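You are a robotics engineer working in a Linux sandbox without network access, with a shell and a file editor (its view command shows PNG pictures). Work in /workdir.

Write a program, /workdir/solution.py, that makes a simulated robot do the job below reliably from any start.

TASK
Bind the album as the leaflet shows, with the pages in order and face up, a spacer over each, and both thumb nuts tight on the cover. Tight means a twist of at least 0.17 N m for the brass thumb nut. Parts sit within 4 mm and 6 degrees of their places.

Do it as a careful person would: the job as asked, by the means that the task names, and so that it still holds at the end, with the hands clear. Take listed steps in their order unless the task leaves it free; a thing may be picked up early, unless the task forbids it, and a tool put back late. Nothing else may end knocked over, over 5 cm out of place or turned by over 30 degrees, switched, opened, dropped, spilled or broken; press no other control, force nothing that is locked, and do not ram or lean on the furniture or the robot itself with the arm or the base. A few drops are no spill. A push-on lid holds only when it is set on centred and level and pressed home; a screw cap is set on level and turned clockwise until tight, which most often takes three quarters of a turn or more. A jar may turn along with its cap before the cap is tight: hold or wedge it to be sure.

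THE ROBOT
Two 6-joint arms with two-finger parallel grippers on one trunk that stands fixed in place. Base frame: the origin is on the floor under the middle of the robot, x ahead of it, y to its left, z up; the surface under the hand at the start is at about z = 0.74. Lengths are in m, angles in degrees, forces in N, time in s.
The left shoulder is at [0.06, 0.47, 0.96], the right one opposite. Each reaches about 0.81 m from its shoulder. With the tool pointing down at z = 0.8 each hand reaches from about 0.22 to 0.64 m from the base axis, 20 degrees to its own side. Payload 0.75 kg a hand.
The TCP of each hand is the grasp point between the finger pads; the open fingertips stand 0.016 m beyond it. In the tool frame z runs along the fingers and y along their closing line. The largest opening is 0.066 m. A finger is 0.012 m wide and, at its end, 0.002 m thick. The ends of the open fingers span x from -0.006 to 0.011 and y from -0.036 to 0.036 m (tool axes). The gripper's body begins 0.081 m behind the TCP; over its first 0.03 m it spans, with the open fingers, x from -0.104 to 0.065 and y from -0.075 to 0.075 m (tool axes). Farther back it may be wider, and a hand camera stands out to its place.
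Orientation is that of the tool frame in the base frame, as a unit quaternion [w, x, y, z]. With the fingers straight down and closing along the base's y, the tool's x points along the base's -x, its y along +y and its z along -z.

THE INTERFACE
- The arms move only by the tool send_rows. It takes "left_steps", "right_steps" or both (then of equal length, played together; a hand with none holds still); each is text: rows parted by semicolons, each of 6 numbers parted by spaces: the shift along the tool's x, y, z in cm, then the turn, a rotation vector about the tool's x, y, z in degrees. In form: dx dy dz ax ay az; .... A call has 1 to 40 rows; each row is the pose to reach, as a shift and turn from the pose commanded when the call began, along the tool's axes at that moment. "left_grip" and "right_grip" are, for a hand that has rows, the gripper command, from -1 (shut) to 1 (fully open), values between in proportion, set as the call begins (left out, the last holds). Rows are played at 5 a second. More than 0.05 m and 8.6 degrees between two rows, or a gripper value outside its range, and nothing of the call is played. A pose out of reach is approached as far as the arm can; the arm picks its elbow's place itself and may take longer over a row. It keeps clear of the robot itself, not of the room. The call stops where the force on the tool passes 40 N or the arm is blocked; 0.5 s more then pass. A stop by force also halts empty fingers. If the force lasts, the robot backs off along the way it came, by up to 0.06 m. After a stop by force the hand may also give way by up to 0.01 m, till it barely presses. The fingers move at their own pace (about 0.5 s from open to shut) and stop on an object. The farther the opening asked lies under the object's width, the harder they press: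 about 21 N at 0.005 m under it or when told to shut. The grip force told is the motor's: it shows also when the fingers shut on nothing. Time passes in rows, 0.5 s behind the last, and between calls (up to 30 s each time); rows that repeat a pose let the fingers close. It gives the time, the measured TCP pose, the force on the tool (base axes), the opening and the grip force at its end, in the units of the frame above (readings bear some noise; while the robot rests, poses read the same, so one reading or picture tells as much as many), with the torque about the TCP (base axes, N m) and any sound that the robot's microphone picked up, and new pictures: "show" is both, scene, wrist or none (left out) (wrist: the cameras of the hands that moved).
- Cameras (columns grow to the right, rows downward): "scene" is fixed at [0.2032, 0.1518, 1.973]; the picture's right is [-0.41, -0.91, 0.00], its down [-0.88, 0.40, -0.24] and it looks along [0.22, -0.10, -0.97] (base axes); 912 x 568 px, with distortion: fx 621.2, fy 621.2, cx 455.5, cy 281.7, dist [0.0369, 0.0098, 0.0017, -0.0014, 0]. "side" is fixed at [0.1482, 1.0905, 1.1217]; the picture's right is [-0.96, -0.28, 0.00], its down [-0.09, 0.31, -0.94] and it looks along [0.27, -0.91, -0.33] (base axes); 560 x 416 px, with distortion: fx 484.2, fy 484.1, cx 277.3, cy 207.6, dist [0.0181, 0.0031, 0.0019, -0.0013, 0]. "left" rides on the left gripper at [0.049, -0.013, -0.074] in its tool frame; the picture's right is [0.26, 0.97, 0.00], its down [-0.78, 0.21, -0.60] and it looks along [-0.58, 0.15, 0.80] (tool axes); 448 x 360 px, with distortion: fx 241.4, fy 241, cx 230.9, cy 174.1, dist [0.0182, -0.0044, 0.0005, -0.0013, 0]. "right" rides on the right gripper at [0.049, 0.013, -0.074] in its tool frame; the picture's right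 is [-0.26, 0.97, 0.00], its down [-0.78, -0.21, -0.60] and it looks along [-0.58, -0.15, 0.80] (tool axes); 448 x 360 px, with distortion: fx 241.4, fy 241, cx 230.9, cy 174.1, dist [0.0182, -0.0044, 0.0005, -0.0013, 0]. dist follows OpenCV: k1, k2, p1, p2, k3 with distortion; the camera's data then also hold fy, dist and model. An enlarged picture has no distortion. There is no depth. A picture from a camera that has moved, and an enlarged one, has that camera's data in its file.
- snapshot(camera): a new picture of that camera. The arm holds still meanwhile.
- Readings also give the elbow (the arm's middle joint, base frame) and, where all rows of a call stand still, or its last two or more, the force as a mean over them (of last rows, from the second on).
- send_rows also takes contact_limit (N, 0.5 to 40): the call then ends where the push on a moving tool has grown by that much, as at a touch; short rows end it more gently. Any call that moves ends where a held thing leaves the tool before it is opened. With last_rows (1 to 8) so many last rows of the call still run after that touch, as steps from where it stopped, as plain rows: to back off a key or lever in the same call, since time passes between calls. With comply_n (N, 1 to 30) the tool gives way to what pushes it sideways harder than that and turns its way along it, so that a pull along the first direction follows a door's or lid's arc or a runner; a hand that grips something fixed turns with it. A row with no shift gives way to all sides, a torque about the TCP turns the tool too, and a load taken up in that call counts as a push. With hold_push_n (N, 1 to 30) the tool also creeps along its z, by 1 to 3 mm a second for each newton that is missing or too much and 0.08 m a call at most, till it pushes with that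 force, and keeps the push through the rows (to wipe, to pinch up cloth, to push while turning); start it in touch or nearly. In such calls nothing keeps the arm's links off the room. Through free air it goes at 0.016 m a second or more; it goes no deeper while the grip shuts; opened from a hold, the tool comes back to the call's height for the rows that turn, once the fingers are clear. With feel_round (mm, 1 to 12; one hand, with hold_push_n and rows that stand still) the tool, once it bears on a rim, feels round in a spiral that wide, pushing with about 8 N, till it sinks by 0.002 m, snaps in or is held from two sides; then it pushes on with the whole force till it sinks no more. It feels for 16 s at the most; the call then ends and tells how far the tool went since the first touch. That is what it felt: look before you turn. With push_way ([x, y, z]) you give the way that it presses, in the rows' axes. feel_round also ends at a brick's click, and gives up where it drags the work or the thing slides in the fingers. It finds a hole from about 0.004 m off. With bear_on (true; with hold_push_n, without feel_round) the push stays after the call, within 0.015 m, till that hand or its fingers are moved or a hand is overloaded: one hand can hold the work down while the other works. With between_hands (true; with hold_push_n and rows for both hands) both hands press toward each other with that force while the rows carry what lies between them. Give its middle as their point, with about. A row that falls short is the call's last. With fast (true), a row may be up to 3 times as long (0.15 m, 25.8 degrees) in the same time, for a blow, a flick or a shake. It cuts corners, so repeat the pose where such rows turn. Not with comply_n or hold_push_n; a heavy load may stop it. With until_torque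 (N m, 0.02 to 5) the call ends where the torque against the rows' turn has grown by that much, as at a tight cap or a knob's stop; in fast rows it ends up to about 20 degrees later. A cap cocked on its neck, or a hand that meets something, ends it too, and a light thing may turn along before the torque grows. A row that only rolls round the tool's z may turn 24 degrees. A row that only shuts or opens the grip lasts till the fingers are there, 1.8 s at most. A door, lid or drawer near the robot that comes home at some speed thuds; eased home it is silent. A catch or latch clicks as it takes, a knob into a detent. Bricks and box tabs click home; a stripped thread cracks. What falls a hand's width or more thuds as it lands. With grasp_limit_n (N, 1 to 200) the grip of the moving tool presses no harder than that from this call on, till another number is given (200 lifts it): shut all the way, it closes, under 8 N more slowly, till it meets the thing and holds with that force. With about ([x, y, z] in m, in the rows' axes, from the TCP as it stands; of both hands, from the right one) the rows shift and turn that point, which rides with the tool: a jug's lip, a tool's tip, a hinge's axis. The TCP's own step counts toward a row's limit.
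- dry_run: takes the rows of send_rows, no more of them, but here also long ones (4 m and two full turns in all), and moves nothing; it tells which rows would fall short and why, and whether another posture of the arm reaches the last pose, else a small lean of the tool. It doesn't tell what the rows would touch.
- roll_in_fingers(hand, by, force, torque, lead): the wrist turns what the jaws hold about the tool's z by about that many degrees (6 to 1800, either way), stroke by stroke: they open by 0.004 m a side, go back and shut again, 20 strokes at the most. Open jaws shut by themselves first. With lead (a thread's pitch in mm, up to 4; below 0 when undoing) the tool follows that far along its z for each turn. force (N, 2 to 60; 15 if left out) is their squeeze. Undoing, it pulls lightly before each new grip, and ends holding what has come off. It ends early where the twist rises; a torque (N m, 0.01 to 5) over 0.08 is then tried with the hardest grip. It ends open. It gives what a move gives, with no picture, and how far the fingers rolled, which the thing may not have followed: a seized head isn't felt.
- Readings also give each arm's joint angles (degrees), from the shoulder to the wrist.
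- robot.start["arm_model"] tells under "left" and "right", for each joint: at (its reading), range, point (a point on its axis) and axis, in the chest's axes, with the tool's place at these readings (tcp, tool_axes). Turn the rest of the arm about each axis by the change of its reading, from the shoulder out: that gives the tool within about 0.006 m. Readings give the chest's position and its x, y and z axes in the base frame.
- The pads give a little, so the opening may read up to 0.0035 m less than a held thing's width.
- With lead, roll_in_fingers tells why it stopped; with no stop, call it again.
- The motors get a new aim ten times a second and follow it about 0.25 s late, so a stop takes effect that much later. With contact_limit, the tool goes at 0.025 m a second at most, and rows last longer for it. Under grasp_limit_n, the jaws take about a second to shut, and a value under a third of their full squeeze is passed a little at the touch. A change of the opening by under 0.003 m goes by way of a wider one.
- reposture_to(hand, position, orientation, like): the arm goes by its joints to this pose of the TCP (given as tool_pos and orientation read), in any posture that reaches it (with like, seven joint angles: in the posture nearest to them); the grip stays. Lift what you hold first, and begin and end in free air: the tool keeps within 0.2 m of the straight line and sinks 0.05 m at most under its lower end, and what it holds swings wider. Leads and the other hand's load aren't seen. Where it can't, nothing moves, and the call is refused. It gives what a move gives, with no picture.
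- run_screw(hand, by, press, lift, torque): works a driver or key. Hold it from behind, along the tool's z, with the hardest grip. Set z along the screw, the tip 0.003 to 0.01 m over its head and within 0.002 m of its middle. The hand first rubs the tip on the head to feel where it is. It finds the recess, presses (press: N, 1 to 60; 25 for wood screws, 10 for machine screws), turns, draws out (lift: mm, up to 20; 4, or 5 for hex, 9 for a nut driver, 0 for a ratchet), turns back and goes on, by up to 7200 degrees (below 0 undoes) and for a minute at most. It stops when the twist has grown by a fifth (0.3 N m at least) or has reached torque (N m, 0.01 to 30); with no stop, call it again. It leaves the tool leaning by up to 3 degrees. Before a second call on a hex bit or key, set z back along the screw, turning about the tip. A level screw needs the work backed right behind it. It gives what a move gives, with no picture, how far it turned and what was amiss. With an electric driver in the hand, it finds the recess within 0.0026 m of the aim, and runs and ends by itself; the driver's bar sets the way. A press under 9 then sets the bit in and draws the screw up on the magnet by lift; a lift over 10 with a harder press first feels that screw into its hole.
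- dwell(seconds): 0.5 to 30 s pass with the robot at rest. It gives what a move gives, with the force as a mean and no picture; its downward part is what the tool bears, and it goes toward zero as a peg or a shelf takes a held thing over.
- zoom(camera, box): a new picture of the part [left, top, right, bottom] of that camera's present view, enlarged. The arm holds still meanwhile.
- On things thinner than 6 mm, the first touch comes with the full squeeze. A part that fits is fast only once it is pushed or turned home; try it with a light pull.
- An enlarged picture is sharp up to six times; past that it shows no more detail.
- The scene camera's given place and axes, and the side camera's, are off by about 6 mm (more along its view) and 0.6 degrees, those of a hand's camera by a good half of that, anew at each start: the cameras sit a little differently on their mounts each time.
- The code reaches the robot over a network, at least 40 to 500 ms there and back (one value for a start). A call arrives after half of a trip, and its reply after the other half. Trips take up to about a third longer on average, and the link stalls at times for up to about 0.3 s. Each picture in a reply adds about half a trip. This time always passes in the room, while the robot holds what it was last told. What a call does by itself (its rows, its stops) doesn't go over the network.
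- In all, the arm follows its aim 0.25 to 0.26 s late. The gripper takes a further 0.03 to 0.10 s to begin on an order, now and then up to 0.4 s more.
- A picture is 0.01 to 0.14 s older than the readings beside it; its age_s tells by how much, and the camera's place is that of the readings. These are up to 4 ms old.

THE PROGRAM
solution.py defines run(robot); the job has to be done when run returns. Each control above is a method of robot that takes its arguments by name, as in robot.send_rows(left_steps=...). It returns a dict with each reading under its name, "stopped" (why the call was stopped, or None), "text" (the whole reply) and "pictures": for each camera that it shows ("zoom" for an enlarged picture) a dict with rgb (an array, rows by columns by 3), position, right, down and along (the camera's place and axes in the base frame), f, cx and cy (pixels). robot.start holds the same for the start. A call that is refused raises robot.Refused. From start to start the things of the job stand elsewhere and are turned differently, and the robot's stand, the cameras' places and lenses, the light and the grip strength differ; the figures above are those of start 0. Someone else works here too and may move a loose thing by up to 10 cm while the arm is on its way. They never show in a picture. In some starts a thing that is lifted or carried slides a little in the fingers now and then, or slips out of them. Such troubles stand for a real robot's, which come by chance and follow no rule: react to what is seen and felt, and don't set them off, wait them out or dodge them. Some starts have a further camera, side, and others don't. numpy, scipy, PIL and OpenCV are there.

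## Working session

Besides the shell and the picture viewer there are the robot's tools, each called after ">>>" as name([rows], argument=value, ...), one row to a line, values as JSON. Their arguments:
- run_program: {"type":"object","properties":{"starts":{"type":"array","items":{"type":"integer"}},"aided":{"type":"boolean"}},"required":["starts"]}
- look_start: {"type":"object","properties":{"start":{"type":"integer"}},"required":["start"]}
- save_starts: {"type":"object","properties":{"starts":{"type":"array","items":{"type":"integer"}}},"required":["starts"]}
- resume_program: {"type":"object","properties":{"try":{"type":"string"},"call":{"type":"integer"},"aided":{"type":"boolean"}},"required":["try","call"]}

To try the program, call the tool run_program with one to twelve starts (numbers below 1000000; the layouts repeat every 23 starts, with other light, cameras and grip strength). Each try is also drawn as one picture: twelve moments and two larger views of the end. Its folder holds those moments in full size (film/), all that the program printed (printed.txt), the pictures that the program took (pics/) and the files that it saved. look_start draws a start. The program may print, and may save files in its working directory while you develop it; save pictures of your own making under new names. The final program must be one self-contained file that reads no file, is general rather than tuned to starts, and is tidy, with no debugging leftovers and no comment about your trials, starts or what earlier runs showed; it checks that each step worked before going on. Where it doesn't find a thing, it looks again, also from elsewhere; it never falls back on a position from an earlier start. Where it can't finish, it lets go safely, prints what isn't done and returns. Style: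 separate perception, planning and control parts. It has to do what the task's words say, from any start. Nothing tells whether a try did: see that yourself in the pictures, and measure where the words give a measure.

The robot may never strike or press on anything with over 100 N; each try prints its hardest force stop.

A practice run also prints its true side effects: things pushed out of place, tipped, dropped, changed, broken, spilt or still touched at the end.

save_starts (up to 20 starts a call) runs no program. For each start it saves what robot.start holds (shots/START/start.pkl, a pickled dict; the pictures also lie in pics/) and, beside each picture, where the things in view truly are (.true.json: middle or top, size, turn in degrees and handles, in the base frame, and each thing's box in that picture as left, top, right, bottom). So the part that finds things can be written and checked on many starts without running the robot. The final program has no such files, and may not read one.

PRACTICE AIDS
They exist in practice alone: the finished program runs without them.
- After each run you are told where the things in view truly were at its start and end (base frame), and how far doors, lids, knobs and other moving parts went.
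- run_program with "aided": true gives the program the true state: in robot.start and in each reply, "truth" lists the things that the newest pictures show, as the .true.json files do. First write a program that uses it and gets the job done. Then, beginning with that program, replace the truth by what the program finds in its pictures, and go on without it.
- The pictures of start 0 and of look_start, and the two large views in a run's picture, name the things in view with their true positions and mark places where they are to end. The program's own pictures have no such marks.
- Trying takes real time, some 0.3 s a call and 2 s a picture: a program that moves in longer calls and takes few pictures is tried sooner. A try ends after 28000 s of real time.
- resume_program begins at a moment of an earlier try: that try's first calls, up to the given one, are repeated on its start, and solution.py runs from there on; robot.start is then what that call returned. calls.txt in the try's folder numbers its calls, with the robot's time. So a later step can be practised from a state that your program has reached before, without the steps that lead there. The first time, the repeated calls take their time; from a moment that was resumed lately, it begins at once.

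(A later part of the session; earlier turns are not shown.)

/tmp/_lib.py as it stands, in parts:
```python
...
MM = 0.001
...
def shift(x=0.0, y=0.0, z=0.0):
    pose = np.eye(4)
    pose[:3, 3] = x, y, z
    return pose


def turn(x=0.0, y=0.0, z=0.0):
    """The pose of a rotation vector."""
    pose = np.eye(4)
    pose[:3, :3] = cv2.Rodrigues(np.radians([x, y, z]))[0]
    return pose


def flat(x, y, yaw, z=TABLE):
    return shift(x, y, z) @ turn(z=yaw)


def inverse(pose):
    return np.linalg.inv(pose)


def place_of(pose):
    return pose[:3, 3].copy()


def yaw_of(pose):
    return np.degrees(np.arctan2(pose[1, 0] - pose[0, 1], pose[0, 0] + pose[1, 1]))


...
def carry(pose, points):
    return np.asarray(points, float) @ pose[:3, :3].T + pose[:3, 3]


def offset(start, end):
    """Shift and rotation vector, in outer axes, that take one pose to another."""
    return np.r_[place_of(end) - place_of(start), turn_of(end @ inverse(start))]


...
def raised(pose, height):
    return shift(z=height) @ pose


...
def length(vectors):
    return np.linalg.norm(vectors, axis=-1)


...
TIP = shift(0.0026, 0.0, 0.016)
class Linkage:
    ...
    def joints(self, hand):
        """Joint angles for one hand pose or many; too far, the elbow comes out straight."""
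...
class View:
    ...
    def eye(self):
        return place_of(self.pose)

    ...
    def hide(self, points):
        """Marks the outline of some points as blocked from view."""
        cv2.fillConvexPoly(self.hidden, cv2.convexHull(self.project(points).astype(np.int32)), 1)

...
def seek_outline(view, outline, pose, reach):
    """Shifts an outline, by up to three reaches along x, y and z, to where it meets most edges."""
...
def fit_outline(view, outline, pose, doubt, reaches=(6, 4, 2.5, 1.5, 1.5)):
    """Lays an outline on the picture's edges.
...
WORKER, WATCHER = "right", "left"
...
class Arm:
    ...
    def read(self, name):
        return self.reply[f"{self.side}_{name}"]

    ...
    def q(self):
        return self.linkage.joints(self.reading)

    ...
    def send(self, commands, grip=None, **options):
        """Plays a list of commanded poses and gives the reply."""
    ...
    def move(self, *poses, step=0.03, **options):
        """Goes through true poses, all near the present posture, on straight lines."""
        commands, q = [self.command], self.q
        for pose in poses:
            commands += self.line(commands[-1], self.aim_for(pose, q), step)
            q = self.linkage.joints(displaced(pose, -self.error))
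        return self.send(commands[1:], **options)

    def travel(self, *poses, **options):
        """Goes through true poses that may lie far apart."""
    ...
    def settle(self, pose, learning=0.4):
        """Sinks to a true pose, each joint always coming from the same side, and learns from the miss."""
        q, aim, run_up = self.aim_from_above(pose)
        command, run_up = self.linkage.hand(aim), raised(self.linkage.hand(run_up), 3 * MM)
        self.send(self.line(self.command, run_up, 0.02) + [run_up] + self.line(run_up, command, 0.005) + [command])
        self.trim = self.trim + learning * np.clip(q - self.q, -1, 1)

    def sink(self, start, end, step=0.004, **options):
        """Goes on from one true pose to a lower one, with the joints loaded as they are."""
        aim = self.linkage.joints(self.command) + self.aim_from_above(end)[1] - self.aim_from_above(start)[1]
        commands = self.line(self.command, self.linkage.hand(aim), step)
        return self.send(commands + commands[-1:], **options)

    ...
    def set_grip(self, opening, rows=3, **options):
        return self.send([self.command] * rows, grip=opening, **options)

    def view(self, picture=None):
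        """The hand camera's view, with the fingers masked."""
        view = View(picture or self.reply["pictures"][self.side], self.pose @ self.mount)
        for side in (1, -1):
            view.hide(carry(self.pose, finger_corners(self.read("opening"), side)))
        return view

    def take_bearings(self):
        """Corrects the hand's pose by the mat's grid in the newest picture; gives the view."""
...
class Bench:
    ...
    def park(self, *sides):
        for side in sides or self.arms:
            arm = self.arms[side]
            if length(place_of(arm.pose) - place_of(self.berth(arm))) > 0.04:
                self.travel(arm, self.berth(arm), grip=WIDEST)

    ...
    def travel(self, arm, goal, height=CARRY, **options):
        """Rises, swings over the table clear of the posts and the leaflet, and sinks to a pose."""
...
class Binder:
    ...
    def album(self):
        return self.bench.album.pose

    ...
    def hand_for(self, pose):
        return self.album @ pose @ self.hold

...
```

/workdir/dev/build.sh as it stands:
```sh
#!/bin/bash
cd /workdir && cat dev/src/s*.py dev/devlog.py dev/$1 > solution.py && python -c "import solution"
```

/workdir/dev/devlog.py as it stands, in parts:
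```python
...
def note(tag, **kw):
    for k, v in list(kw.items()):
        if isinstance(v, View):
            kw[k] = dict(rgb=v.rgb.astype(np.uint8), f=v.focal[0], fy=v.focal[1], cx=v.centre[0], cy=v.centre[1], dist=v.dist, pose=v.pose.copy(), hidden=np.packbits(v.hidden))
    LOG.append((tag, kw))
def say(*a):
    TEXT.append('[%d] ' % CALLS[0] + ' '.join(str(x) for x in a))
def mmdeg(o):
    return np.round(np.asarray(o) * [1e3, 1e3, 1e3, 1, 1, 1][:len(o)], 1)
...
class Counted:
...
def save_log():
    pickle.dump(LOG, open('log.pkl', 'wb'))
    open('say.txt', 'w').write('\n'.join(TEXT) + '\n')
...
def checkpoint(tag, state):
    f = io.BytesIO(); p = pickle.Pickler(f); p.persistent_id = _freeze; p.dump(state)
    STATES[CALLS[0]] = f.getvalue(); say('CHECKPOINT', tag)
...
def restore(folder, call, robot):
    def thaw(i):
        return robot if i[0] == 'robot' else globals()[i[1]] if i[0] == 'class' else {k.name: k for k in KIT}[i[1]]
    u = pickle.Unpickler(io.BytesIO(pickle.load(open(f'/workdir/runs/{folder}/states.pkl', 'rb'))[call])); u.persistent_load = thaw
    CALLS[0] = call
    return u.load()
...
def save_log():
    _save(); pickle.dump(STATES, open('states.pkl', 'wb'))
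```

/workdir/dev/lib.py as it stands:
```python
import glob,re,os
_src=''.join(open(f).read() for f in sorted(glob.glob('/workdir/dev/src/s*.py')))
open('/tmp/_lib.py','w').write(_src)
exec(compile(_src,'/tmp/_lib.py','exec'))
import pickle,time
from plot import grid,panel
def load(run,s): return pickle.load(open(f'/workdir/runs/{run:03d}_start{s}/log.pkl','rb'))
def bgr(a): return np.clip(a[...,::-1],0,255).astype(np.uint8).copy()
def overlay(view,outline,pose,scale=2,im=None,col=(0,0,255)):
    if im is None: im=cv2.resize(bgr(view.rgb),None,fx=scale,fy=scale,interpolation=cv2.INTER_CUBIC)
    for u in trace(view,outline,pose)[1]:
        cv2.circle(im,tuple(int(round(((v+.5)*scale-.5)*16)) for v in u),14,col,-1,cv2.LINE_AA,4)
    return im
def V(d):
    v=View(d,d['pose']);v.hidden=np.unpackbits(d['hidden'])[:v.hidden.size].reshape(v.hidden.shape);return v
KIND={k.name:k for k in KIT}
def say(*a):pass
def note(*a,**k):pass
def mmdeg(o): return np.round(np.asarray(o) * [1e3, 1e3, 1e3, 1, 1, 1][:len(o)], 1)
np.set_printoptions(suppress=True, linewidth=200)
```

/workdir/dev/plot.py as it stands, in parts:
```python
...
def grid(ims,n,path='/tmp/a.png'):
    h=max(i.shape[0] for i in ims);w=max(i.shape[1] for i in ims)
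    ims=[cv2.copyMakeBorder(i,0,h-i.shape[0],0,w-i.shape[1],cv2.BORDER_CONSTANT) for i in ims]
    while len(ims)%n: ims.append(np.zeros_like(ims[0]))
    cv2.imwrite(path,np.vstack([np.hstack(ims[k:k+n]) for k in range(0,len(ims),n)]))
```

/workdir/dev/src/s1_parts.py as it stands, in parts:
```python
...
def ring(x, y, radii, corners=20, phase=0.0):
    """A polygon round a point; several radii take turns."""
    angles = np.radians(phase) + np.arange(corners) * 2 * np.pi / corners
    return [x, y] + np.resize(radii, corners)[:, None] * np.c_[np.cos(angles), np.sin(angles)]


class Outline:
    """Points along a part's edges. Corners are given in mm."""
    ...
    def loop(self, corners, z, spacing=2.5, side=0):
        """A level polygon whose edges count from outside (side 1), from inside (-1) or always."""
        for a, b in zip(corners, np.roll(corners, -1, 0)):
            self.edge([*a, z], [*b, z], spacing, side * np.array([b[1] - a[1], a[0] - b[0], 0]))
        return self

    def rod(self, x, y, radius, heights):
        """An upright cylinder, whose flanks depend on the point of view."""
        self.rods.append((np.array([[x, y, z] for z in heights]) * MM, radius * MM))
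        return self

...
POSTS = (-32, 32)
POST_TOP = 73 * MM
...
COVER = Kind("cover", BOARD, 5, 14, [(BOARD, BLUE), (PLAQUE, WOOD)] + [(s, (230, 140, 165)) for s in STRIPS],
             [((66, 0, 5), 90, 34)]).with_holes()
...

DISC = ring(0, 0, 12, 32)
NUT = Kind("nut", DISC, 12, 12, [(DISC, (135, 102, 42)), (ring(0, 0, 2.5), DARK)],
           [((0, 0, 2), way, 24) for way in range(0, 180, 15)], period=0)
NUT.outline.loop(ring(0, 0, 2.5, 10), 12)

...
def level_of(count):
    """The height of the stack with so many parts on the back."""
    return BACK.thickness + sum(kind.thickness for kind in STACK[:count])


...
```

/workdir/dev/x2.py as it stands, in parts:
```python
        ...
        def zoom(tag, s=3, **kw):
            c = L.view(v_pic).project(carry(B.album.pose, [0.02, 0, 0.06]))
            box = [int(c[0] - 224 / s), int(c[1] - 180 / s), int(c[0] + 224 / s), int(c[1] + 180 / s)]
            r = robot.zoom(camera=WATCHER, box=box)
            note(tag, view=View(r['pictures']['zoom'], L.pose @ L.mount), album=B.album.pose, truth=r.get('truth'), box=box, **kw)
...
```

View /tmp/a.png

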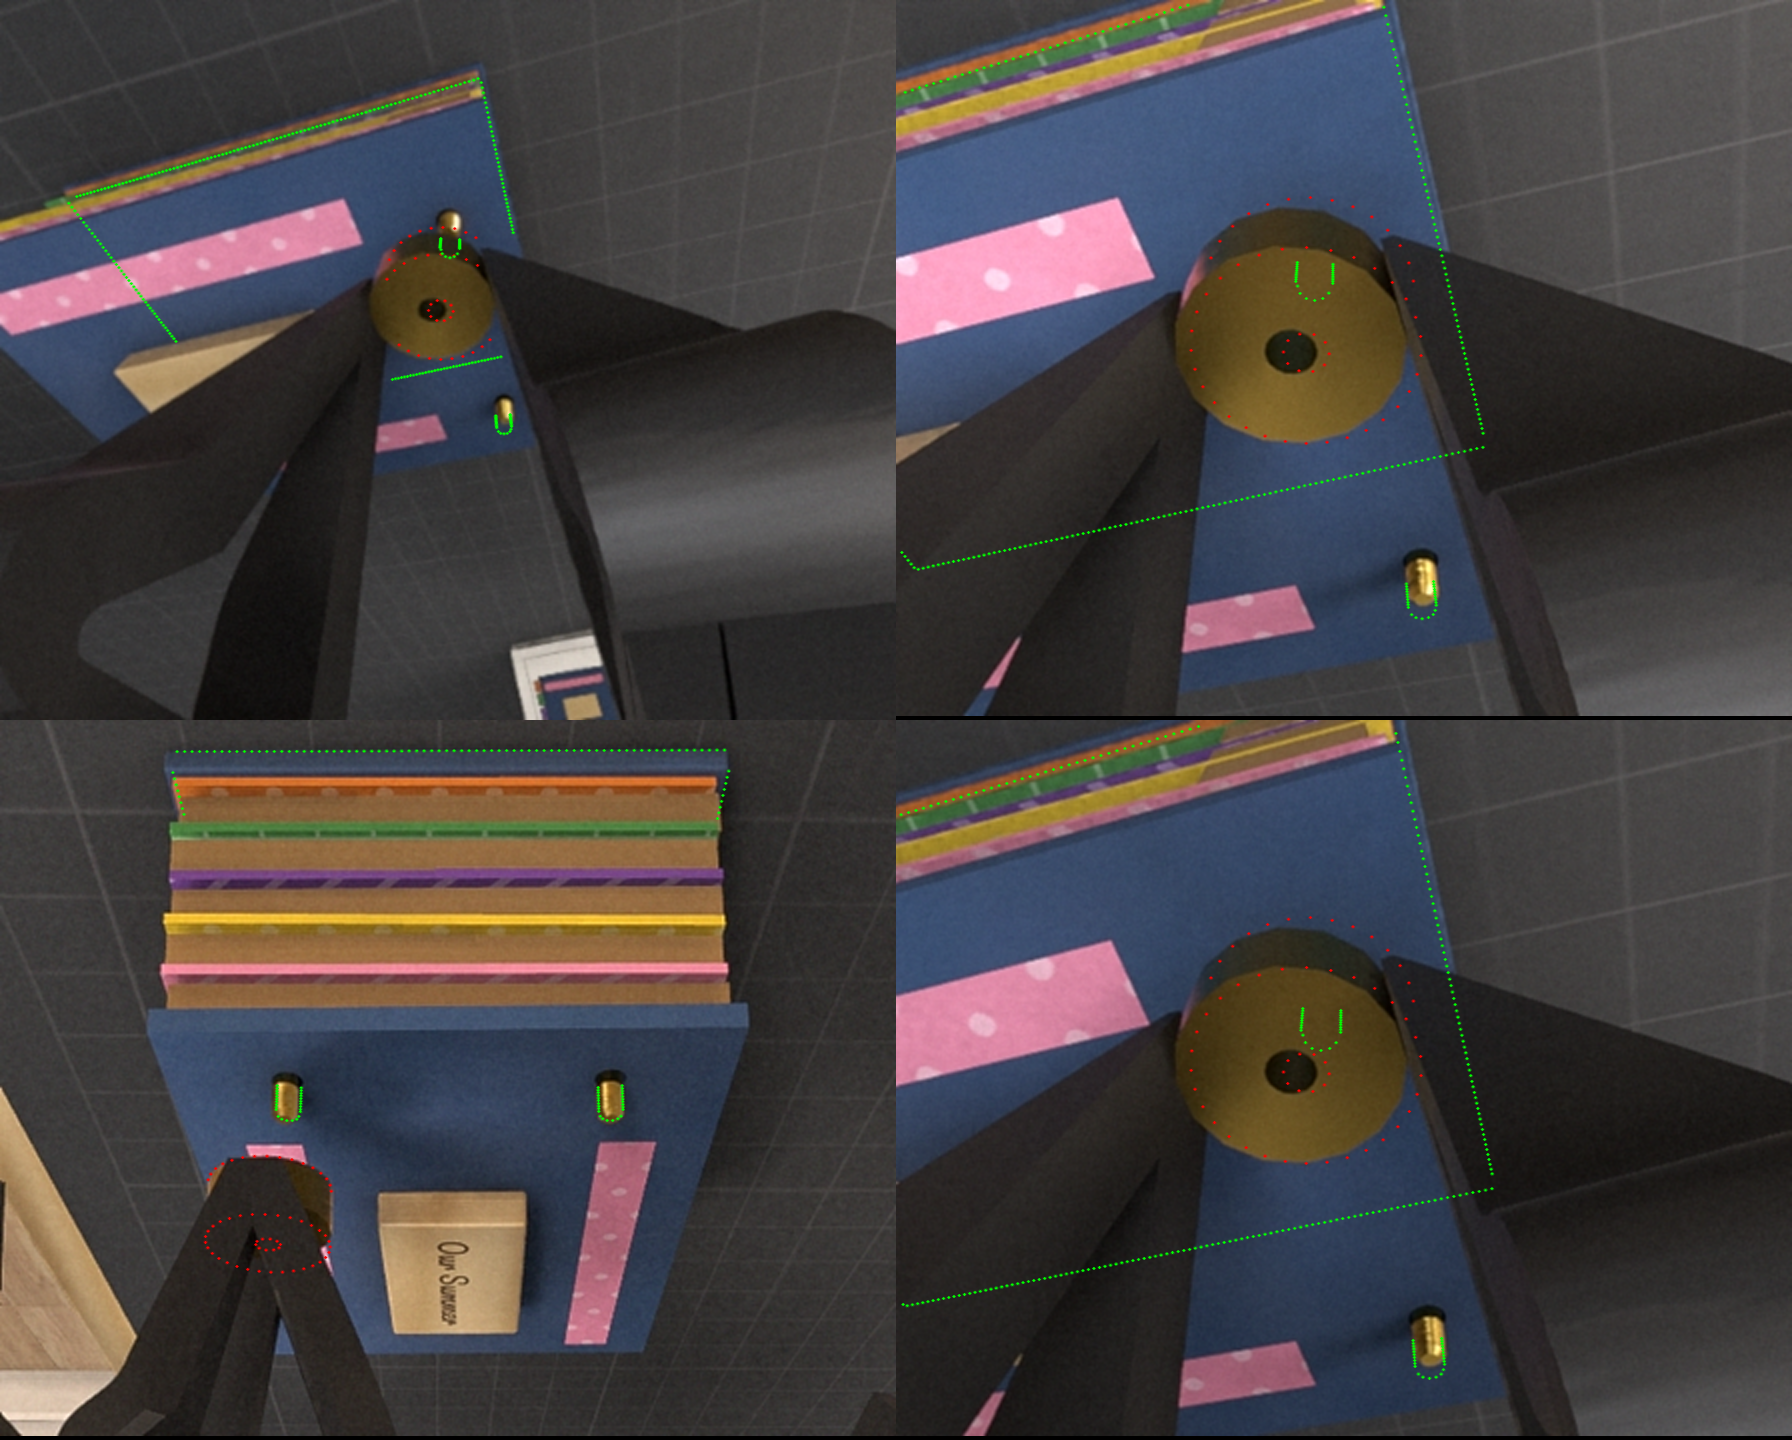

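```bash
cd /workdir/dev; python - <<'E'
p='src/s1_parts.py';s=open(p).read()
s=s.replace('DISC = ring(0, 0, 12, 32)','DISC = ring(0, 0, 11.85, 32)')
s=s.replace('NUT.outline.loop(ring(0, 0, 2.5, 10), 12)','NUT.outline = Outline().loop(DISC, 12, 1.0).loop(DISC, 0, 1.0, side=1).loop(ring(0, 0, 2.65, 16), 12)')
open(p,'w').write(s)
E
cat > x4.py <<'E'

def tr(r, word):
    return [(t['name'], {k: v for k, v in t.items() if k not in ('name', 'box', 'size')}) for t in r.get('truth', []) if word in t['name']]
def own(b, y, posts=True):
    A = b.arm
    r = b.bench.robot.zoom(camera=WORKER, box=[90, 30, 370, 255])
    v = A.view(r['pictures']['zoom'])
    nut0 = A.pose @ inverse(b.hold)
    nut = seek_outline(v, NUT.outline, nut0, (4 * MM, 4 * MM, 2 * MM))
    nut, s1 = fit_outline(v, NUT.outline, nut, (3 * MM, 3 * MM, 3 * MM, 2, 2, 0.01), (4, 2.5, 1.5, 1.5))
    v.hide(carry(nut, [[*p, z] for p in 1.08 * NUT.body for z in (0, NUT.thickness)]))
    c0 = b.album @ shift(z=level_of(10) + 0.3 * MM)
    c = seek_outline(v, COVER.outline, c0, (8 * MM, 8 * MM, 5 * MM))
    c, s2 = fit_outline(v, COVER.outline, c, (3 * MM, 3 * MM, 3 * MM, 0.4, 0.4, 2), (4, 2.5, 1.5, 1.5))
    o = Outline().rod(0, 0, 2.38, np.arange(66.5, 72.5, 0.5)).loop(ring(0, 0, 2.2, 12), 72.8, side=-1)
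    p0 = c @ shift(0, y * MM, -level_of(10) - 0.3 * MM)
    p, s3 = fit_outline(v, o, p0, (1 * MM, 1 * MM, 0.01 * MM, 0.01, 0.01, 0.01), (4, 2.5, 1.5, 1.5)) if posts else (p0, 0)
    f = lambda a: np.round(a * [1e3, 1e3, 1e3, 1, 1, 1], 2)
    say('own shares %.2f %.2f %.2f' % (s1, s2, s3), 'nut', f(offset(nut0, nut)), 'cover', f(offset(c0, c)), 'post', f(offset(np.eye(4), inverse(p0) @ p))[:2], 'rel', f(offset(np.eye(4), inverse(p) @ nut))[:3], tr(r, 'nut'))
    note('own', view=v, nut=nut, cover=c, post=p)
    b.hold = inverse(nut) @ A.pose
    b.bench.album.pose = flat(*place_of(p @ shift(y=-y * MM))[:2], yaw_of(c), p[2, 3])
def run(robot):
    robot = Counted(robot); t0 = time.time()
    try:
        b, thing, grasp = restore('023_start2', 368, robot); B = b.bench; A = b.arm
        B.park(WATCHER)
        y = POSTS[0]; post = shift(0, y * MM)
        for _ in range(2):
            A.settle(b.hand_for(post @ shift(z=POST_TOP + 0.027)), 0.8)
            own(b, y)
        checkpoint('high', (b, thing, grasp))
        goal = post @ shift(z=POST_TOP + 0.0025)
        for k in range(8):
            A.settle(b.hand_for(goal)); m = offset(goal, b.held); say('settle', mmdeg(m))
            if length(m[:2]) < 0.0004: break
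        own(b, y, False)
        checkpoint('low', (b, thing, grasp))
        for d in (4, 4, 4):
            end = raised(goal, -d * MM)
            A.sink(b.hand_for(goal), b.hand_for(end), 0.002); goal = end
            say('sunk', mmdeg(offset(post, b.held)), A.read('force'))
            own(b, y, False)
        checkpoint('down', (b, thing, grasp))
    except Exception:
        say(traceback.format_exc())
    say('real', time.time() - t0)
    save_log()
E
./build.sh x4.py
```

```text
(no output)
```

>>> resume_program(try="023_start2", call=368, aided=true)

```text
start 2: the program ran to its end; ended at 831 s after 20 calls; force stops 0; side effects: album nut is still touched; picture: runs/024_start2/film.png
truly, at the start (base frame, m): album back middle [0.384, 0.013, 0.777], turned -101.0 degrees; orange album page middle [0.286, 0.199, 0.745], turned -89.0 degrees; album spacer middle [0.525, -0.14, 0.744], turned 94.0 degrees; green album page middle [0.318, -0.204, 0.745], turned -76.0 degrees; album spacer middle [0.495, -0.203, 0.744], turned -97.0 degrees; purple album page middle [0.57, 0.49, 0.745], turned 119.0 degrees; album spacer middle [0.485, -0.266, 0.744], turned -80.0 degrees; yellow album page middle [0.316, 0.431, 0.745], turned -91.0 degrees; album spacer middle [0.551, -0.077, 0.744], turned -107.0 degrees; pink album page middle [0.487, 0.223, 0.745], turned -73.0 degrees; album spacer middle [0.48, -0.394, 0.744], turned -163.0 degrees; album cover middle [0.326, -0.425, 0.747], turned 58.0 degrees; brass thumb nut middle [0.509, 0.096, 0.746], turned -37.0 degrees; brass thumb nut middle [0.281, 0.043, 0.746], turned 38.0 degrees
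truly, at the end (base frame, m): album back middle [0.359, -0.194, 0.777], turned -89.0 degrees; orange album page middle [0.358, -0.201, 0.75], turned -89.0 degrees; album spacer middle [0.357, -0.132, 0.784], turned -90.0 degrees; green album page middle [0.358, -0.201, 0.761], turned -89.0 degrees; album spacer middle [0.358, -0.132, 0.773], turned 91.0 degrees; purple album page middle [0.359, -0.201, 0.772], turned -89.0 degrees; album spacer middle [0.357, -0.131, 0.762], turned 91.0 degrees; yellow album page middle [0.358, -0.201, 0.782], turned -90.0 degrees; album spacer middle [0.358, -0.132, 0.795], turned 91.0 degrees; pink album page middle [0.358, -0.201, 0.793], turned -89.0 degrees; album spacer middle [0.358, -0.132, 0.751], turned 91.0 degrees; album cover middle [0.36, -0.194, 0.806], turned -89.0 degrees; brass thumb nut middle [0.509, 0.096, 0.746], turned -37.0 degrees; brass thumb nut middle [0.323, -0.131, 0.819], turned -54.0 degrees
```

```bash
cd /workdir/dev; cut -c1-420 ../runs/024_start2/say.txt; cat > b9.py <<'E'
from lib import *
import sys
o=Outline().rod(0, 0, 2.38, np.arange(66.5, 72.5, 0.5)).loop(ring(0, 0, 2.2, 12), 72.8, side=-1)
S=[k for t,k in load(int(sys.argv[1]),int(sys.argv[2])) if t=='own'];ims=[]
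for i in sys.argv[3:]:
    k=S[int(i)];v=V(k['view']);im=overlay(v,COVER.outline,k['cover'],2,None,(255,255,0));overlay(v,o,k['post'],2,im,(0,255,0));v.hidden[:]=0;overlay(v,NUT.outline,k['nut'],2,im);ims.append(im)
grid(ims,2)
E
python b9.py 24 2 1 -1
```

```text
[371] own shares 0.84 0.73 0.93 nut [ 1.45 -2.26 -2.05 -1.59 -3.62 -0.  ] cover [-3.47  1.05 -0.27  0.05  0.49  0.14] post [-0.12 -0.04] rel [ 3.7   4.1  97.68] [('brass thumb nut', {'centre': [0.509, 0.096, 0.746], 'yaw': -37.0, 'tilt': 0, 'foot_top_z': [0.74, 0.752]}), ('brass thumb nut', {'centre': [0.328, -0.136, 0.846], 'yaw': -53.0, 'tilt': 1, 'foot_top_z': [0.84, 0.852]})]
[373] own shares 0.84 0.81 0.00 nut [-0.09 -0.16  0.19 -0.91 -0.01  0.  ] cover [ 0.43  0.39 -0.1   0.03  0.44  0.14] post [ 0. -0.] rel [  0.31  -1.08 100.47] [('brass thumb nut', {'centre': [0.509, 0.096, 0.746], 'yaw': -37.0, 'tilt': 0, 'foot_top_z': [0.74, 0.752]}), ('brass thumb nut', {'centre': [0.323, -0.133, 0.849], 'yaw': -53.0, 'tilt': 4, 'foot_top_z': [0.841, 0.856]})]
[373] CHECKPOINT high
[374] settle [-0.1  0.6 -0.3 -0.   0.1 -0. ]
[375] settle [ 0.2 -0.6  0.5 -0.3  0.1  0.1]
[376] settle [ 1.2 -0.4 -1.1 -0.4 -0.3 -0.2]
[377] settle [ 0.1 -0.6 -0.2 -0.3 -0.2 -0. ]
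[378] settle [-0.2  1.  -0.  -0.   0.3 -0.2]
[379] settle [-0.4 -0.7 -0.1  0.1 -0.   0.1]
[380] settle [-0.6 -0.5  1.   0.3  0.1 -0. ]
[381] settle [ 0.4 -0.3 -0.4 -0.1 -0.   0.1]
[382] own shares 0.84 0.77 0.00 nut [ 0.01 -0.08  0.05 -0.29 -0.1   0.  ] cover [ 0.77 -0.31 -0.43 -0.09  0.69 -0.2 ] post [0. 0.] rel [ 0.26 -1.24 75.16] [('brass thumb nut', {'centre': [0.509, 0.096, 0.746], 'yaw': -37.0, 'tilt': 0, 'foot_top_z': [0.74, 0.752]}), ('brass thumb nut', {'centre': [0.323, -0.133, 0.823], 'yaw': -53.0, 'tilt': 5, 'foot_top_z': [0.816, 0.83]})]
[382] CHECKPOINT low
[383] sunk [-0.4 -0.1 72.6 -0.1 -0.2  0.3] [1.4, 1.5, 1.7]
[384] own shares 0.84 0.77 0.00 nut [ 0.03 -0.04 -0.09 -0.14  0.04 -0.  ] cover [ 0.57  0.12  0.06 -0.11  0.56  0.02] post [0. 0.] rel [-0.21 -0.79 72.1 ] [('brass thumb nut', {'centre': [0.509, 0.096, 0.746], 'yaw': -37.0, 'tilt': 0, 'foot_top_z': [0.74, 0.752]}), ('brass thumb nut', {'centre': [0.323, -0.132, 0.82], 'yaw': -53.0, 'tilt': 5, 'foot_top_z': [0.813, 0.827]})]
[385] sunk [-0.6 -0.  71.   0.  -0.2  0.2] [-1.9, -2.0, 8.8]
[386] own shares 0.82 0.81 0.00 nut [-0.    0.    0.05  0.01 -0.13 -0.  ] cover [ 0.74  0.31 -0.71 -0.1   0.55 -0.12] post [0. 0.] rel [-0.2  -0.89 71.44] [('brass thumb nut', {'centre': [0.509, 0.096, 0.746], 'yaw': -37.0, 'tilt': 0, 'foot_top_z': [0.74, 0.752]}), ('brass thumb nut', {'centre': [0.323, -0.132, 0.819], 'yaw': -53.0, 'tilt': 5, 'foot_top_z': [0.812, 0.827]})]
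[387] sunk [-0.8  0.5 71.   0.4 -0.1  0.3] [-1.7, -2.9, 14.5]
[388] own shares 0.85 0.80 0.00 nut [-0.16  0.02  0.23 -0.08 -0.04  0.  ] cover [ 0.87  0.12 -0.46 -0.17  0.57 -0.06] post [0. 0.] rel [-0.7  -0.63 71.41] [('brass thumb nut', {'centre': [0.509, 0.096, 0.746], 'yaw': -37.0, 'tilt': 0, 'foot_top_z': [0.74, 0.752]}), ('brass thumb nut', {'centre': [0.323, -0.131, 0.819], 'yaw': -54.0, 'tilt': 4, 'foot_top_z': [0.812, 0.826]})]
[388] CHECKPOINT down
[388] real 41.22802996635437
```

View /tmp/a.png

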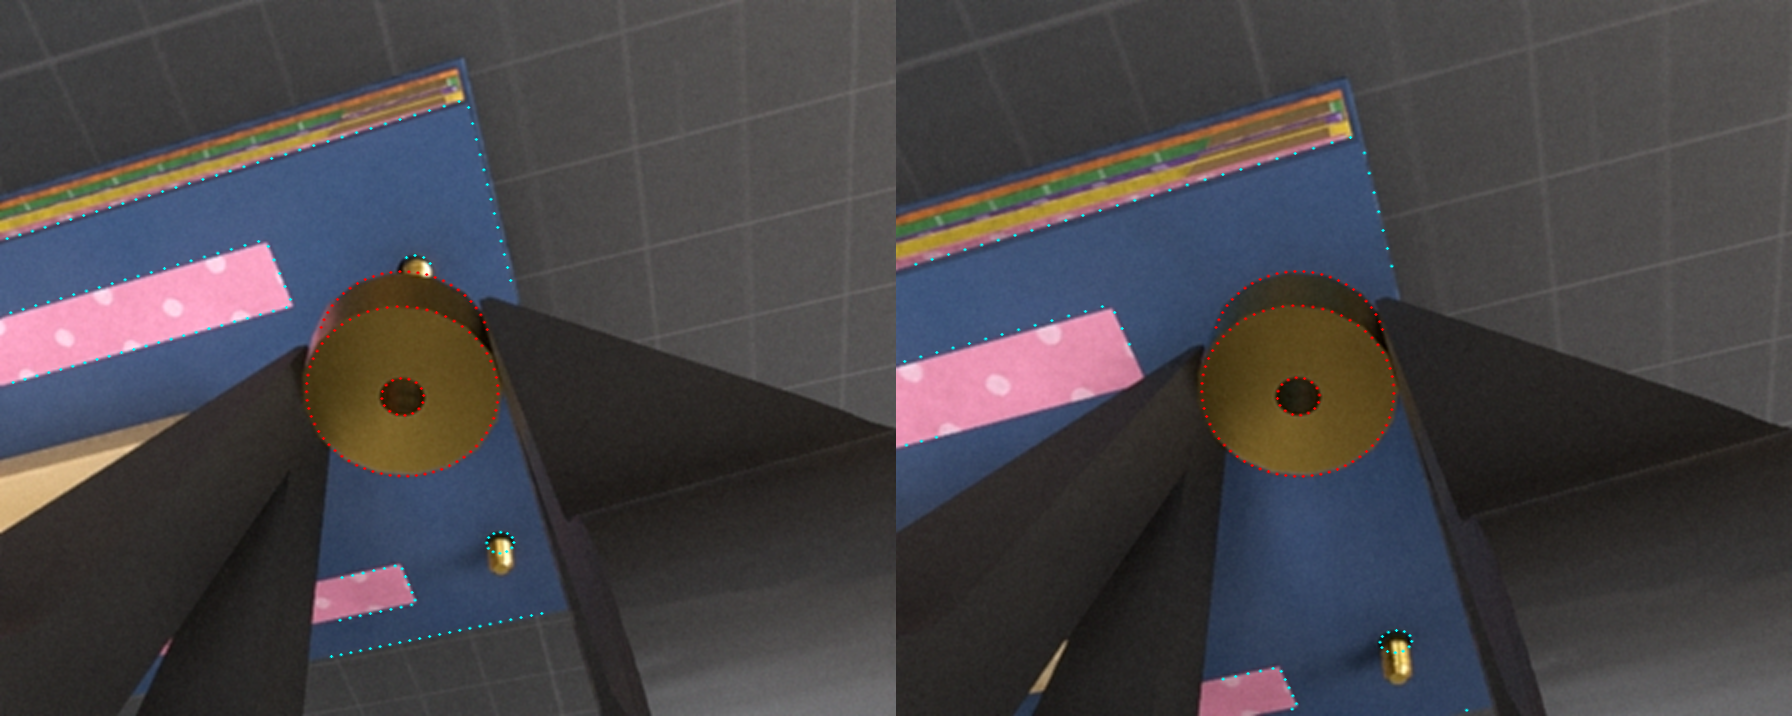

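```bash
cd /workdir/dev; python - <<'E'
s=open('x4.py').read()
s=s.replace("(3 * MM, 3 * MM, 3 * MM, 2, 2, 0.01)","(3 * MM, 3 * MM, 1 * MM, 0.05, 0.05, 0.01)")
s=s[:s.index('def run')]+'''
def run(robot):
    robot = Counted(robot); t0 = time.time()
    try:
        b, thing, grasp = restore('023_start2', 368, robot); B = b.bench; A = b.arm
        B.park(WATCHER)
        y = POSTS[0]; post = shift(0, y * MM)
        b.hold = turn(z=180) @ b.hold
        B.travel(A, b.hand_for(post @ shift(z=POST_TOP + 0.045)), show='wrist'); A.take_bearings()
        say('q', A.q)
        for _ in range(2):
            A.settle(b.hand_for(post @ shift(z=POST_TOP + 0.038)), 0.8)
            own(b, y)
        goal = post @ shift(z=POST_TOP + 0.0025)
        for k in range(8):
            A.settle(b.hand_for(goal)); m = offset(goal, b.held); say('settle', mmdeg(m))
            if length(m[:2]) < 0.0005: break
        own(b, y, False)
        checkpoint('low', (b, thing, grasp))
        for d in (4, 4):
            end = raised(goal, -d * MM)
            A.sink(b.hand_for(goal), b.hand_for(end), 0.002); goal = end
            say('sunk', mmdeg(offset(post, b.held)), A.read('force'))
        own(b, y, False)
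        checkpoint('down', (b, thing, grasp))
        e = shift(*place_of(inverse(b.hold))); say('ecc', mmdeg(place_of(e)))
        for _ in range(3):
            c = A.command
            A.send([c @ e @ turn(z=a) @ inverse(e) for a in np.linspace(7.5, 90, 12)])
            say('turned', mmdeg(offset(post, b.held)), A.read('force'), A.read('moment'), A.q[5])
            r = robot.zoom(camera=WORKER, box=[90, 30, 370, 255]); say(tr(r, 'nut'), tr(r, 'back'))
        checkpoint('turned', (b, thing, grasp))
    except Exception:
        say(traceback.format_exc())
    say('real', time.time() - t0)
    save_log()
'''
open('x4.py','w').write(s)
E
./build.sh x4.py
```

```text
(no output)
```

>>> resume_program(try="023_start2", call=368, aided=true)

```text
start 2: the program ran to its end; ended at 826 s after 17 calls; force stops 0; side effects: album nut is still touched; picture: runs/025_start2/film.png
truly, at the start (base frame, m): album back middle [0.384, 0.013, 0.777], turned -101.0 degrees; orange album page middle [0.286, 0.199, 0.745], turned -89.0 degrees; album spacer middle [0.525, -0.14, 0.744], turned 94.0 degrees; green album page middle [0.318, -0.204, 0.745], turned -76.0 degrees; album spacer middle [0.495, -0.203, 0.744], turned -97.0 degrees; purple album page middle [0.57, 0.49, 0.745], turned 119.0 degrees; album spacer middle [0.485, -0.266, 0.744], turned -80.0 degrees; yellow album page middle [0.316, 0.431, 0.745], turned -91.0 degrees; album spacer middle [0.551, -0.077, 0.744], turned -107.0 degrees; pink album page middle [0.487, 0.223, 0.745], turned -73.0 degrees; album spacer middle [0.48, -0.394, 0.744], turned -163.0 degrees; album cover middle [0.326, -0.425, 0.747], turned 58.0 degrees; brass thumb nut middle [0.509, 0.096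, 0.746], turned -37.0 degrees; brass thumb nut middle [0.281, 0.043, 0.746], turned 38.0 degrees
truly, at the end (base frame, m): album back middle [0.358, -0.193, 0.777], turned -89.0 degrees; orange album page middle [0.358, -0.2, 0.75], turned -90.0 degrees; album spacer middle [0.357, -0.131, 0.784], turned -90.0 degrees; green album page middle [0.358, -0.2, 0.761], turned -90.0 degrees; album spacer middle [0.358, -0.131, 0.773], turned 91.0 degrees; purple album page middle [0.358, -0.2, 0.772], turned -89.0 degrees; album spacer middle [0.357, -0.131, 0.762], turned 90.0 degrees; yellow album page middle [0.357, -0.2, 0.782], turned -90.0 degrees; album spacer middle [0.358, -0.132, 0.795], turned 90.0 degrees; pink album page middle [0.358, -0.2, 0.793], turned -90.0 degrees; album spacer middle [0.358, -0.131, 0.751], turned 91.0 degrees; album cover middle [0.359, -0.193, 0.806], turned -89.0 degrees; brass thumb nut middle [0.509, 0.096, 0.746], turned -37.0 degrees; brass thumb nut middle [0.325, -0.131, 0.815], turned -144.0 degrees
```

```bash
cd /workdir/dev; sed "s/('brass thumb nut', {'centre': \[0.509[^)]*),//" ../runs/025_start2/say.txt | cut -c1-420; python b9.py 25 2 1 -1
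```

```text
[370] q [  50.05487618   21.94899213   95.08191027    2.08973936   64.83310147 -129.71877245]
[372] own shares 0.77 0.98 1.00 nut [ 0.99  1.39  0.68  0.    0.   -0.  ] cover [-4.7   1.16 -0.78  0.28 -0.35  0.28] post [-0.24  0.31] rel [ -0.27   5.42 113.1 ] [ ('brass thumb nut', {'centre': [0.331, -0.133, 0.858], 'yaw': 127.0, 'tilt': 0, 'foot_top_z': [0.852, 0.864]})]
[374] own shares 0.78 0.96 0.93 nut [ 0.01 -0.01  0.01  0.    0.   -0.  ] cover [-0.37 -0.84  0.36  0.06 -0.16 -0.24] post [-0.23  0.44] rel [ -0.21   0.4  110.27] [ ('brass thumb nut', {'centre': [0.327, -0.133, 0.855], 'yaw': 127.0, 'tilt': 0, 'foot_top_z': [0.849, 0.861]})]
[375] settle [0.2 0.2 0.4 0.  0.2 0. ]
[376] own shares 0.81 1.00 0.00 nut [ 0.08 -0.03  0.16  0.    0.   -0.  ] cover [-0.9  -0.21 -1.07 -0.09  0.44  0.08] post [-0.  0.] rel [ 0.06  1.04 76.86] [ ('brass thumb nut', {'centre': [0.326, -0.133, 0.821], 'yaw': 127.0, 'tilt': 0, 'foot_top_z': [0.815, 0.827]})]
[376] CHECKPOINT low
[377] sunk [-0.2  0.6 73.  -0.1  0.1 -0.2] [1.0, 1.0, 2.6]
[378] sunk [-0.2  0.4 71.4  0.   0.1 -0.1] [-0.7, -2.6, 8.6]
[379] own shares 0.76 1.00 0.00 nut [ 0.11 -0.04  0.18  0.    0.   -0.  ] cover [ 0.15  0.27 -0.57 -0.09  0.43 -0.12] post [0. 0.] rel [ 0.14  0.29 71.87] [ ('brass thumb nut', {'centre': [0.325, -0.133, 0.815], 'yaw': 127.0, 'tilt': 0, 'foot_top_z': [0.809, 0.821]})]
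[379] CHECKPOINT down
[379] ecc [-0.5  0.   3.7]
[380] turned [ -0.9   1.3  71.8  -0.2   0.1 -89.6] [-0.7, -2.3, 6.4] [0.0, -0.07, 0.06] -39.628683490325926
[381] [ ('brass thumb nut', {'centre': [0.325, -0.132, 0.815], 'yaw': 37.0, 'tilt': 0, 'foot_top_z': [0.809, 0.821]})] [('album back', {'centre': [0.358, -0.194, 0.777], 'yaw': -89.0, 'tilt': 0, 'foot_top_z': [0.74, 0.813]})]
[382] turned [  -0.9    1.8   71.6   -0.8   -0.5 -179.4] [0.3, -1.0, 7.7] [0.11, -0.02, 0.1] 49.77239141780623
[383] [ ('brass thumb nut', {'centre': [0.325, -0.132, 0.815], 'yaw': -53.0, 'tilt': 0, 'foot_top_z': [0.809, 0.821]})] [('album back', {'centre': [0.358, -0.194, 0.777], 'yaw': -89.0, 'tilt': 0, 'foot_top_z': [0.74, 0.813]})]
[384] turned [-1.1  1.9 70.9  0.6  0.6 90.7] [1.6, 0.0, 7.3] [0.07, -0.16, 0.15] 139.51635974813655
[385] [ ('brass thumb nut', {'centre': [0.325, -0.131, 0.815], 'yaw': -144.0, 'tilt': 0, 'foot_top_z': [0.809, 0.821]})] [('album back', {'centre': [0.358, -0.193, 0.777], 'yaw': -89.0, 'tilt': 0, 'foot_top_z': [0.74, 0.813]})]
[385] CHECKPOINT turned
[385] real 84.06413388252258
```

View /tmp/a.png

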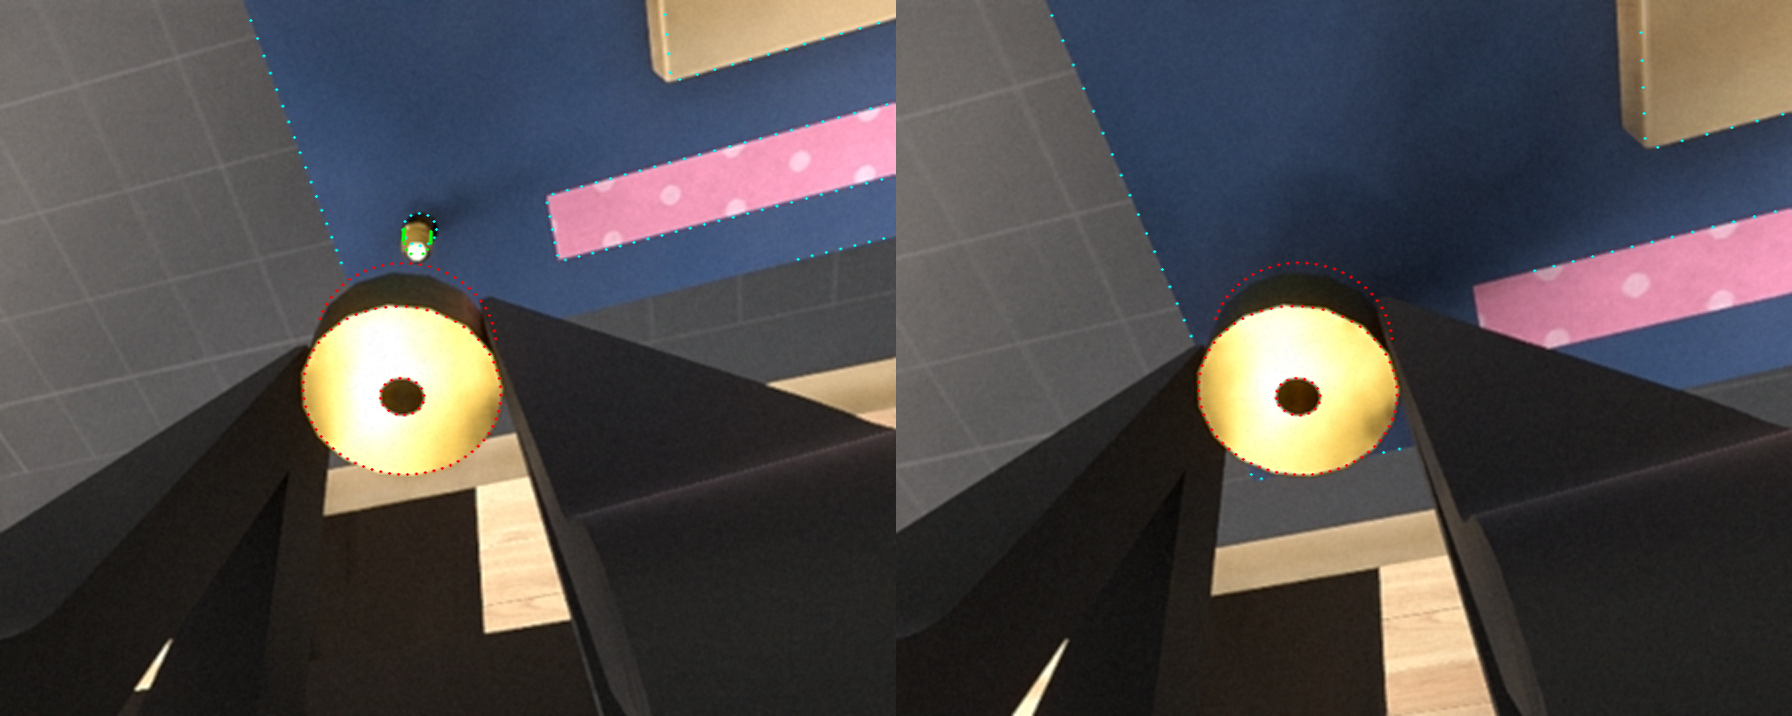

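```bash
cd /workdir/dev; python - <<'E'
s=open('x4.py').read()
s=s[:s.index('def run')]+'''
def run(robot):
    robot = Counted(robot); t0 = time.time()
    try:
        b, thing, grasp = restore('025_start2', 379, robot); B = b.bench; A = b.arm
        y = POSTS[0]; post = shift(0, y * MM)
        for _ in range(4):
            A.reply = robot.roll_in_fingers(hand=WORKER, by=720, force=15, lead=0.8, torque=0.25)
            say(A.reply['text'][:1500], [k for k in A.reply if not k.startswith(('left', 'right'))])
            say('turned', mmdeg(offset(post, b.held)), A.read('force'), A.read('moment'), A.q[5], time.time() - t0)
            r = robot.zoom(camera=WORKER, box=[90, 30, 370, 255]); say(tr(r, 'nut'), tr(r, 'back'))
            checkpoint('turned', (b, thing, grasp))
    except Exception:
        say(traceback.format_exc())
    say('real', time.time() - t0)
    save_log()
'''
open('x4.py','w').write(s)
E
./build.sh x4.py
```

```text
(no output)
```

>>> resume_program(try="025_start2", call=379, aided=true)

```text
start 2: the program ran to its end; ended at 945 s after 8 calls; force stops 0; side effects: none; picture: runs/026_start2/film.png
truly, at the start (base frame, m): album back middle [0.384, 0.013, 0.777], turned -101.0 degrees; orange album page middle [0.286, 0.199, 0.745], turned -89.0 degrees; album spacer middle [0.525, -0.14, 0.744], turned 94.0 degrees; green album page middle [0.318, -0.204, 0.745], turned -76.0 degrees; album spacer middle [0.495, -0.203, 0.744], turned -97.0 degrees; purple album page middle [0.57, 0.49, 0.745], turned 119.0 degrees; album spacer middle [0.485, -0.266, 0.744], turned -80.0 degrees; yellow album page middle [0.316, 0.431, 0.745], turned -91.0 degrees; album spacer middle [0.551, -0.077, 0.744], turned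 -107.0 degrees; pink album page middle [0.487, 0.223, 0.745], turned -73.0 degrees; album spacer middle [0.48, -0.394, 0.744], turned -163.0 degrees; album cover middle [0.326, -0.425, 0.747], turned 58.0 degrees; brass thumb nut middle [0.509, 0.096, 0.746], turned -37.0 degrees; brass thumb nut middle [0.281, 0.043, 0.746], turned 38.0 degrees
truly, at the end (base frame, m): album back middle [0.353, -0.182, 0.777], turned -99.0 degrees; orange album page middle [0.352, -0.188, 0.75], turned -99.0 degrees; album spacer middle [0.363, -0.121, 0.784], turned -99.0 degrees; green album page middle [0.352, -0.188, 0.761], turned -99.0 degrees; album spacer middle [0.363, -0.121, 0.773], turned 81.0 degrees; purple album page middle [0.352, -0.189, 0.772], turned -99.0 degrees; album spacer middle [0.363, -0.12, 0.762], turned 81.0 degrees; yellow album page middle [0.351, -0.188, 0.782], turned -100.0 degrees; album spacer middle [0.364, -0.121, 0.795], turned 81.0 degrees; pink album page middle [0.351, -0.189, 0.793], turned -99.0 degrees; album spacer middle [0.364, -0.12, 0.751], turned 81.0 degrees; album cover middle [0.354, -0.182, 0.806], turned -99.0 degrees; brass thumb nut middle [0.509, 0.096, 0.746], turned -37.0 degrees; brass thumb nut middle [0.332, -0.116, 0.814], turned -82.0 degrees
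```

```bash
cd /workdir/dev; sed "s/('brass thumb nut', {'centre': \[0.509[^)]*),//" ../runs/026_start2/say.txt | grep -v '^left\|^chest\|^right_\(elbow\|joint\|ori\)' | cut -c1-520
```

```text
[380] t: 875.1
right_tool_pos: [0.3312, -0.133, 0.8205]
right_force: [0.5, 0.4, 1.1]
right_mean force: [0.13, -0.6, 1.0]
right_moment: [0.05, 0.01, 0.07]
right_opening: 0.0261
right_finger_force: 15.4
fingers rolled: 281.0
strokes: 3
stopped: the grip shut on nothing ['stopped', 'text', 't', 'chest position', 'chest axes', 'fingers rolled', 'strokes', 'truth', 'pictures']
[380] turned [ -4.2   3.5  62.9  -0.4   1.5 174.4] [0.5, 0.4, 1.1] [0.05, 0.01, 0.07] 55.989298265479825 105.81100153923035
[381] [ ('brass thumb nut', {'centre': [0.325, -0.131, 0.815], 'yaw': -164.0, 'tilt': 0, 'foot_top_z': [0.809, 0.821]})] [('album back', {'centre': [0.358, -0.193, 0.777], 'yaw': -90.0, 'tilt': 0, 'foot_top_z': [0.74, 0.813]})]
[381] CHECKPOINT turned
[382] t: 877.4
right_tool_pos: [0.3315, -0.1324, 0.8204]
right_force: [3.7, 1.6, 3.8]
right_mean force: [1.0, 0.74, 2.98]
right_moment: [-0.06, 0.08, 0.03]
right_opening: 0.0257
right_finger_force: 17.1
fingers rolled: 0.0
strokes: 0
stopped: the jaws are shut, and hold nothing ['stopped', 'text', 't', 'chest position', 'chest axes', 'fingers rolled', 'strokes', 'truth', 'pictures']
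[382] turned [ -4.8   3.9  62.8  -0.3   1.3 174.8] [3.7, 1.6, 3.8] [-0.06, 0.08, 0.03] 55.694968131405666 115.20730304718018
[383] [ ('brass thumb nut', {'centre': [0.325, -0.13, 0.815], 'yaw': -162.0, 'tilt': 0, 'foot_top_z': [0.809, 0.821]})] [('album back', {'centre': [0.357, -0.192, 0.777], 'yaw': -90.0, 'tilt': 0, 'foot_top_z': [0.74, 0.813]})]
[383] CHECKPOINT turned
[384] t: 879.7
right_tool_pos: [0.3318, -0.1322, 0.8205]
right_force: [2.6, 1.2, 3.0]
right_mean force: [1.93, 1.72, 3.15]
right_moment: [0.01, 0.14, 0.07]
right_opening: 0.0257
right_finger_force: 16.9
fingers rolled: 0.0
strokes: 0
stopped: the jaws are shut, and hold nothing ['stopped', 'text', 't', 'chest position', 'chest axes', 'fingers rolled', 'strokes', 'truth', 'pictures']
[384] turned [ -5.    4.2  62.9  -0.1   1.3 175. ] [2.6, 1.2, 3.0] [0.01, 0.14, 0.07] 55.378891744806104 124.54257011413574
[385] [ ('brass thumb nut', {'centre': [0.326, -0.13, 0.815], 'yaw': -162.0, 'tilt': 0, 'foot_top_z': [0.809, 0.821]})] [('album back', {'centre': [0.357, -0.192, 0.777], 'yaw': -91.0, 'tilt': 0, 'foot_top_z': [0.74, 0.813]})]
[385] CHECKPOINT turned
[386] t: 944.9
right_tool_pos: [0.3332, -0.119, 0.825]
right_force: [-1.5, -0.9, 1.3]
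right_mean force: [-1.31, -0.83, 1.58]
right_moment: [0.02, -0.08, 0.05]
right_opening: 0.0659
right_finger_force: 0.1
fingers rolled: 280.0
strokes: 4 ['stopped', 'text', 't', 'chest position', 'chest axes', 'fingers rolled', 'strokes', 'truth', 'pictures']
[386] turned [-19.9   8.9  67.2   0.3   0.5  69.1] [-1.5, -0.9, 1.3] [0.02, -0.08, 0.05] 162.21474422572624 272.7966408729553
[387] [ ('brass thumb nut', {'centre': [0.332, -0.116, 0.814], 'yaw': -82.0, 'tilt': 0, 'foot_top_z': [0.808, 0.82]})] [('album back', {'centre': [0.353, -0.182, 0.777], 'yaw': -99.0, 'tilt': 0, 'foot_top_z': [0.74, 0.813]})]
[387] CHECKPOINT turned
[387] real 274.0322377681732
```

```bash
cd /workdir/dev; python - <<'E'
s=open('x4.py').read()
s=s[:s.index('def run')]+'''
def roll(A, angle, step, **kw):
    c = A.command @ inverse(TIP); n = int(np.ceil(abs(angle) / step))
    try:
        A.send([c @ turn(z=angle * (i + 1) / n) @ TIP for i in range(n)], **kw)
        return False
    except Trouble:
        return True
def run(robot):
    robot = Counted(robot); t0 = time.time()
    try:
        b, thing, grasp = restore('025_start2', 379, robot); B = b.bench; A = b.arm
        y = POSTS[0]; post = shift(0, y * MM)
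        def st(tag): say(tag, mmdeg(offset(post, b.held)), A.read('force'), A.read('moment'), 'q6 %.2f lag %.2f' % (A.q[5], A.linkage.joints(A.command)[5] - A.q[5]), A.read('opening'), A.read('finger_force'), 't', A.reply['t'], round(time.time() - t0))
        A.move(A.pose); st('relax')
        for k in range(9):
            hit = roll(A, 270, 12, until_torque=0.1); st('stroke')
            if hit: break
            A.set_grip(0.034, rows=2); roll(A, -270, 23); st('back')
            A.set_grip(0.0, rows=3, grasp_limit_n=15); st('shut')
            if k % 2 == 0: r = robot.zoom(camera=WORKER, box=[90, 30, 370, 255]); say(tr(r, 'nut'), tr(r, 'back'))
            checkpoint('stroke', (b, thing, grasp))
        r = robot.zoom(camera=WORKER, box=[90, 30, 370, 255]); say(tr(r, 'nut'), tr(r, 'back'))
        checkpoint('hit', (b, thing, grasp))
    except Exception:
        say(traceback.format_exc())
    say('real', time.time() - t0)
    save_log()
'''
open('x4.py','w').write(s)
E
./build.sh x4.py
```

```text
(no output)
```

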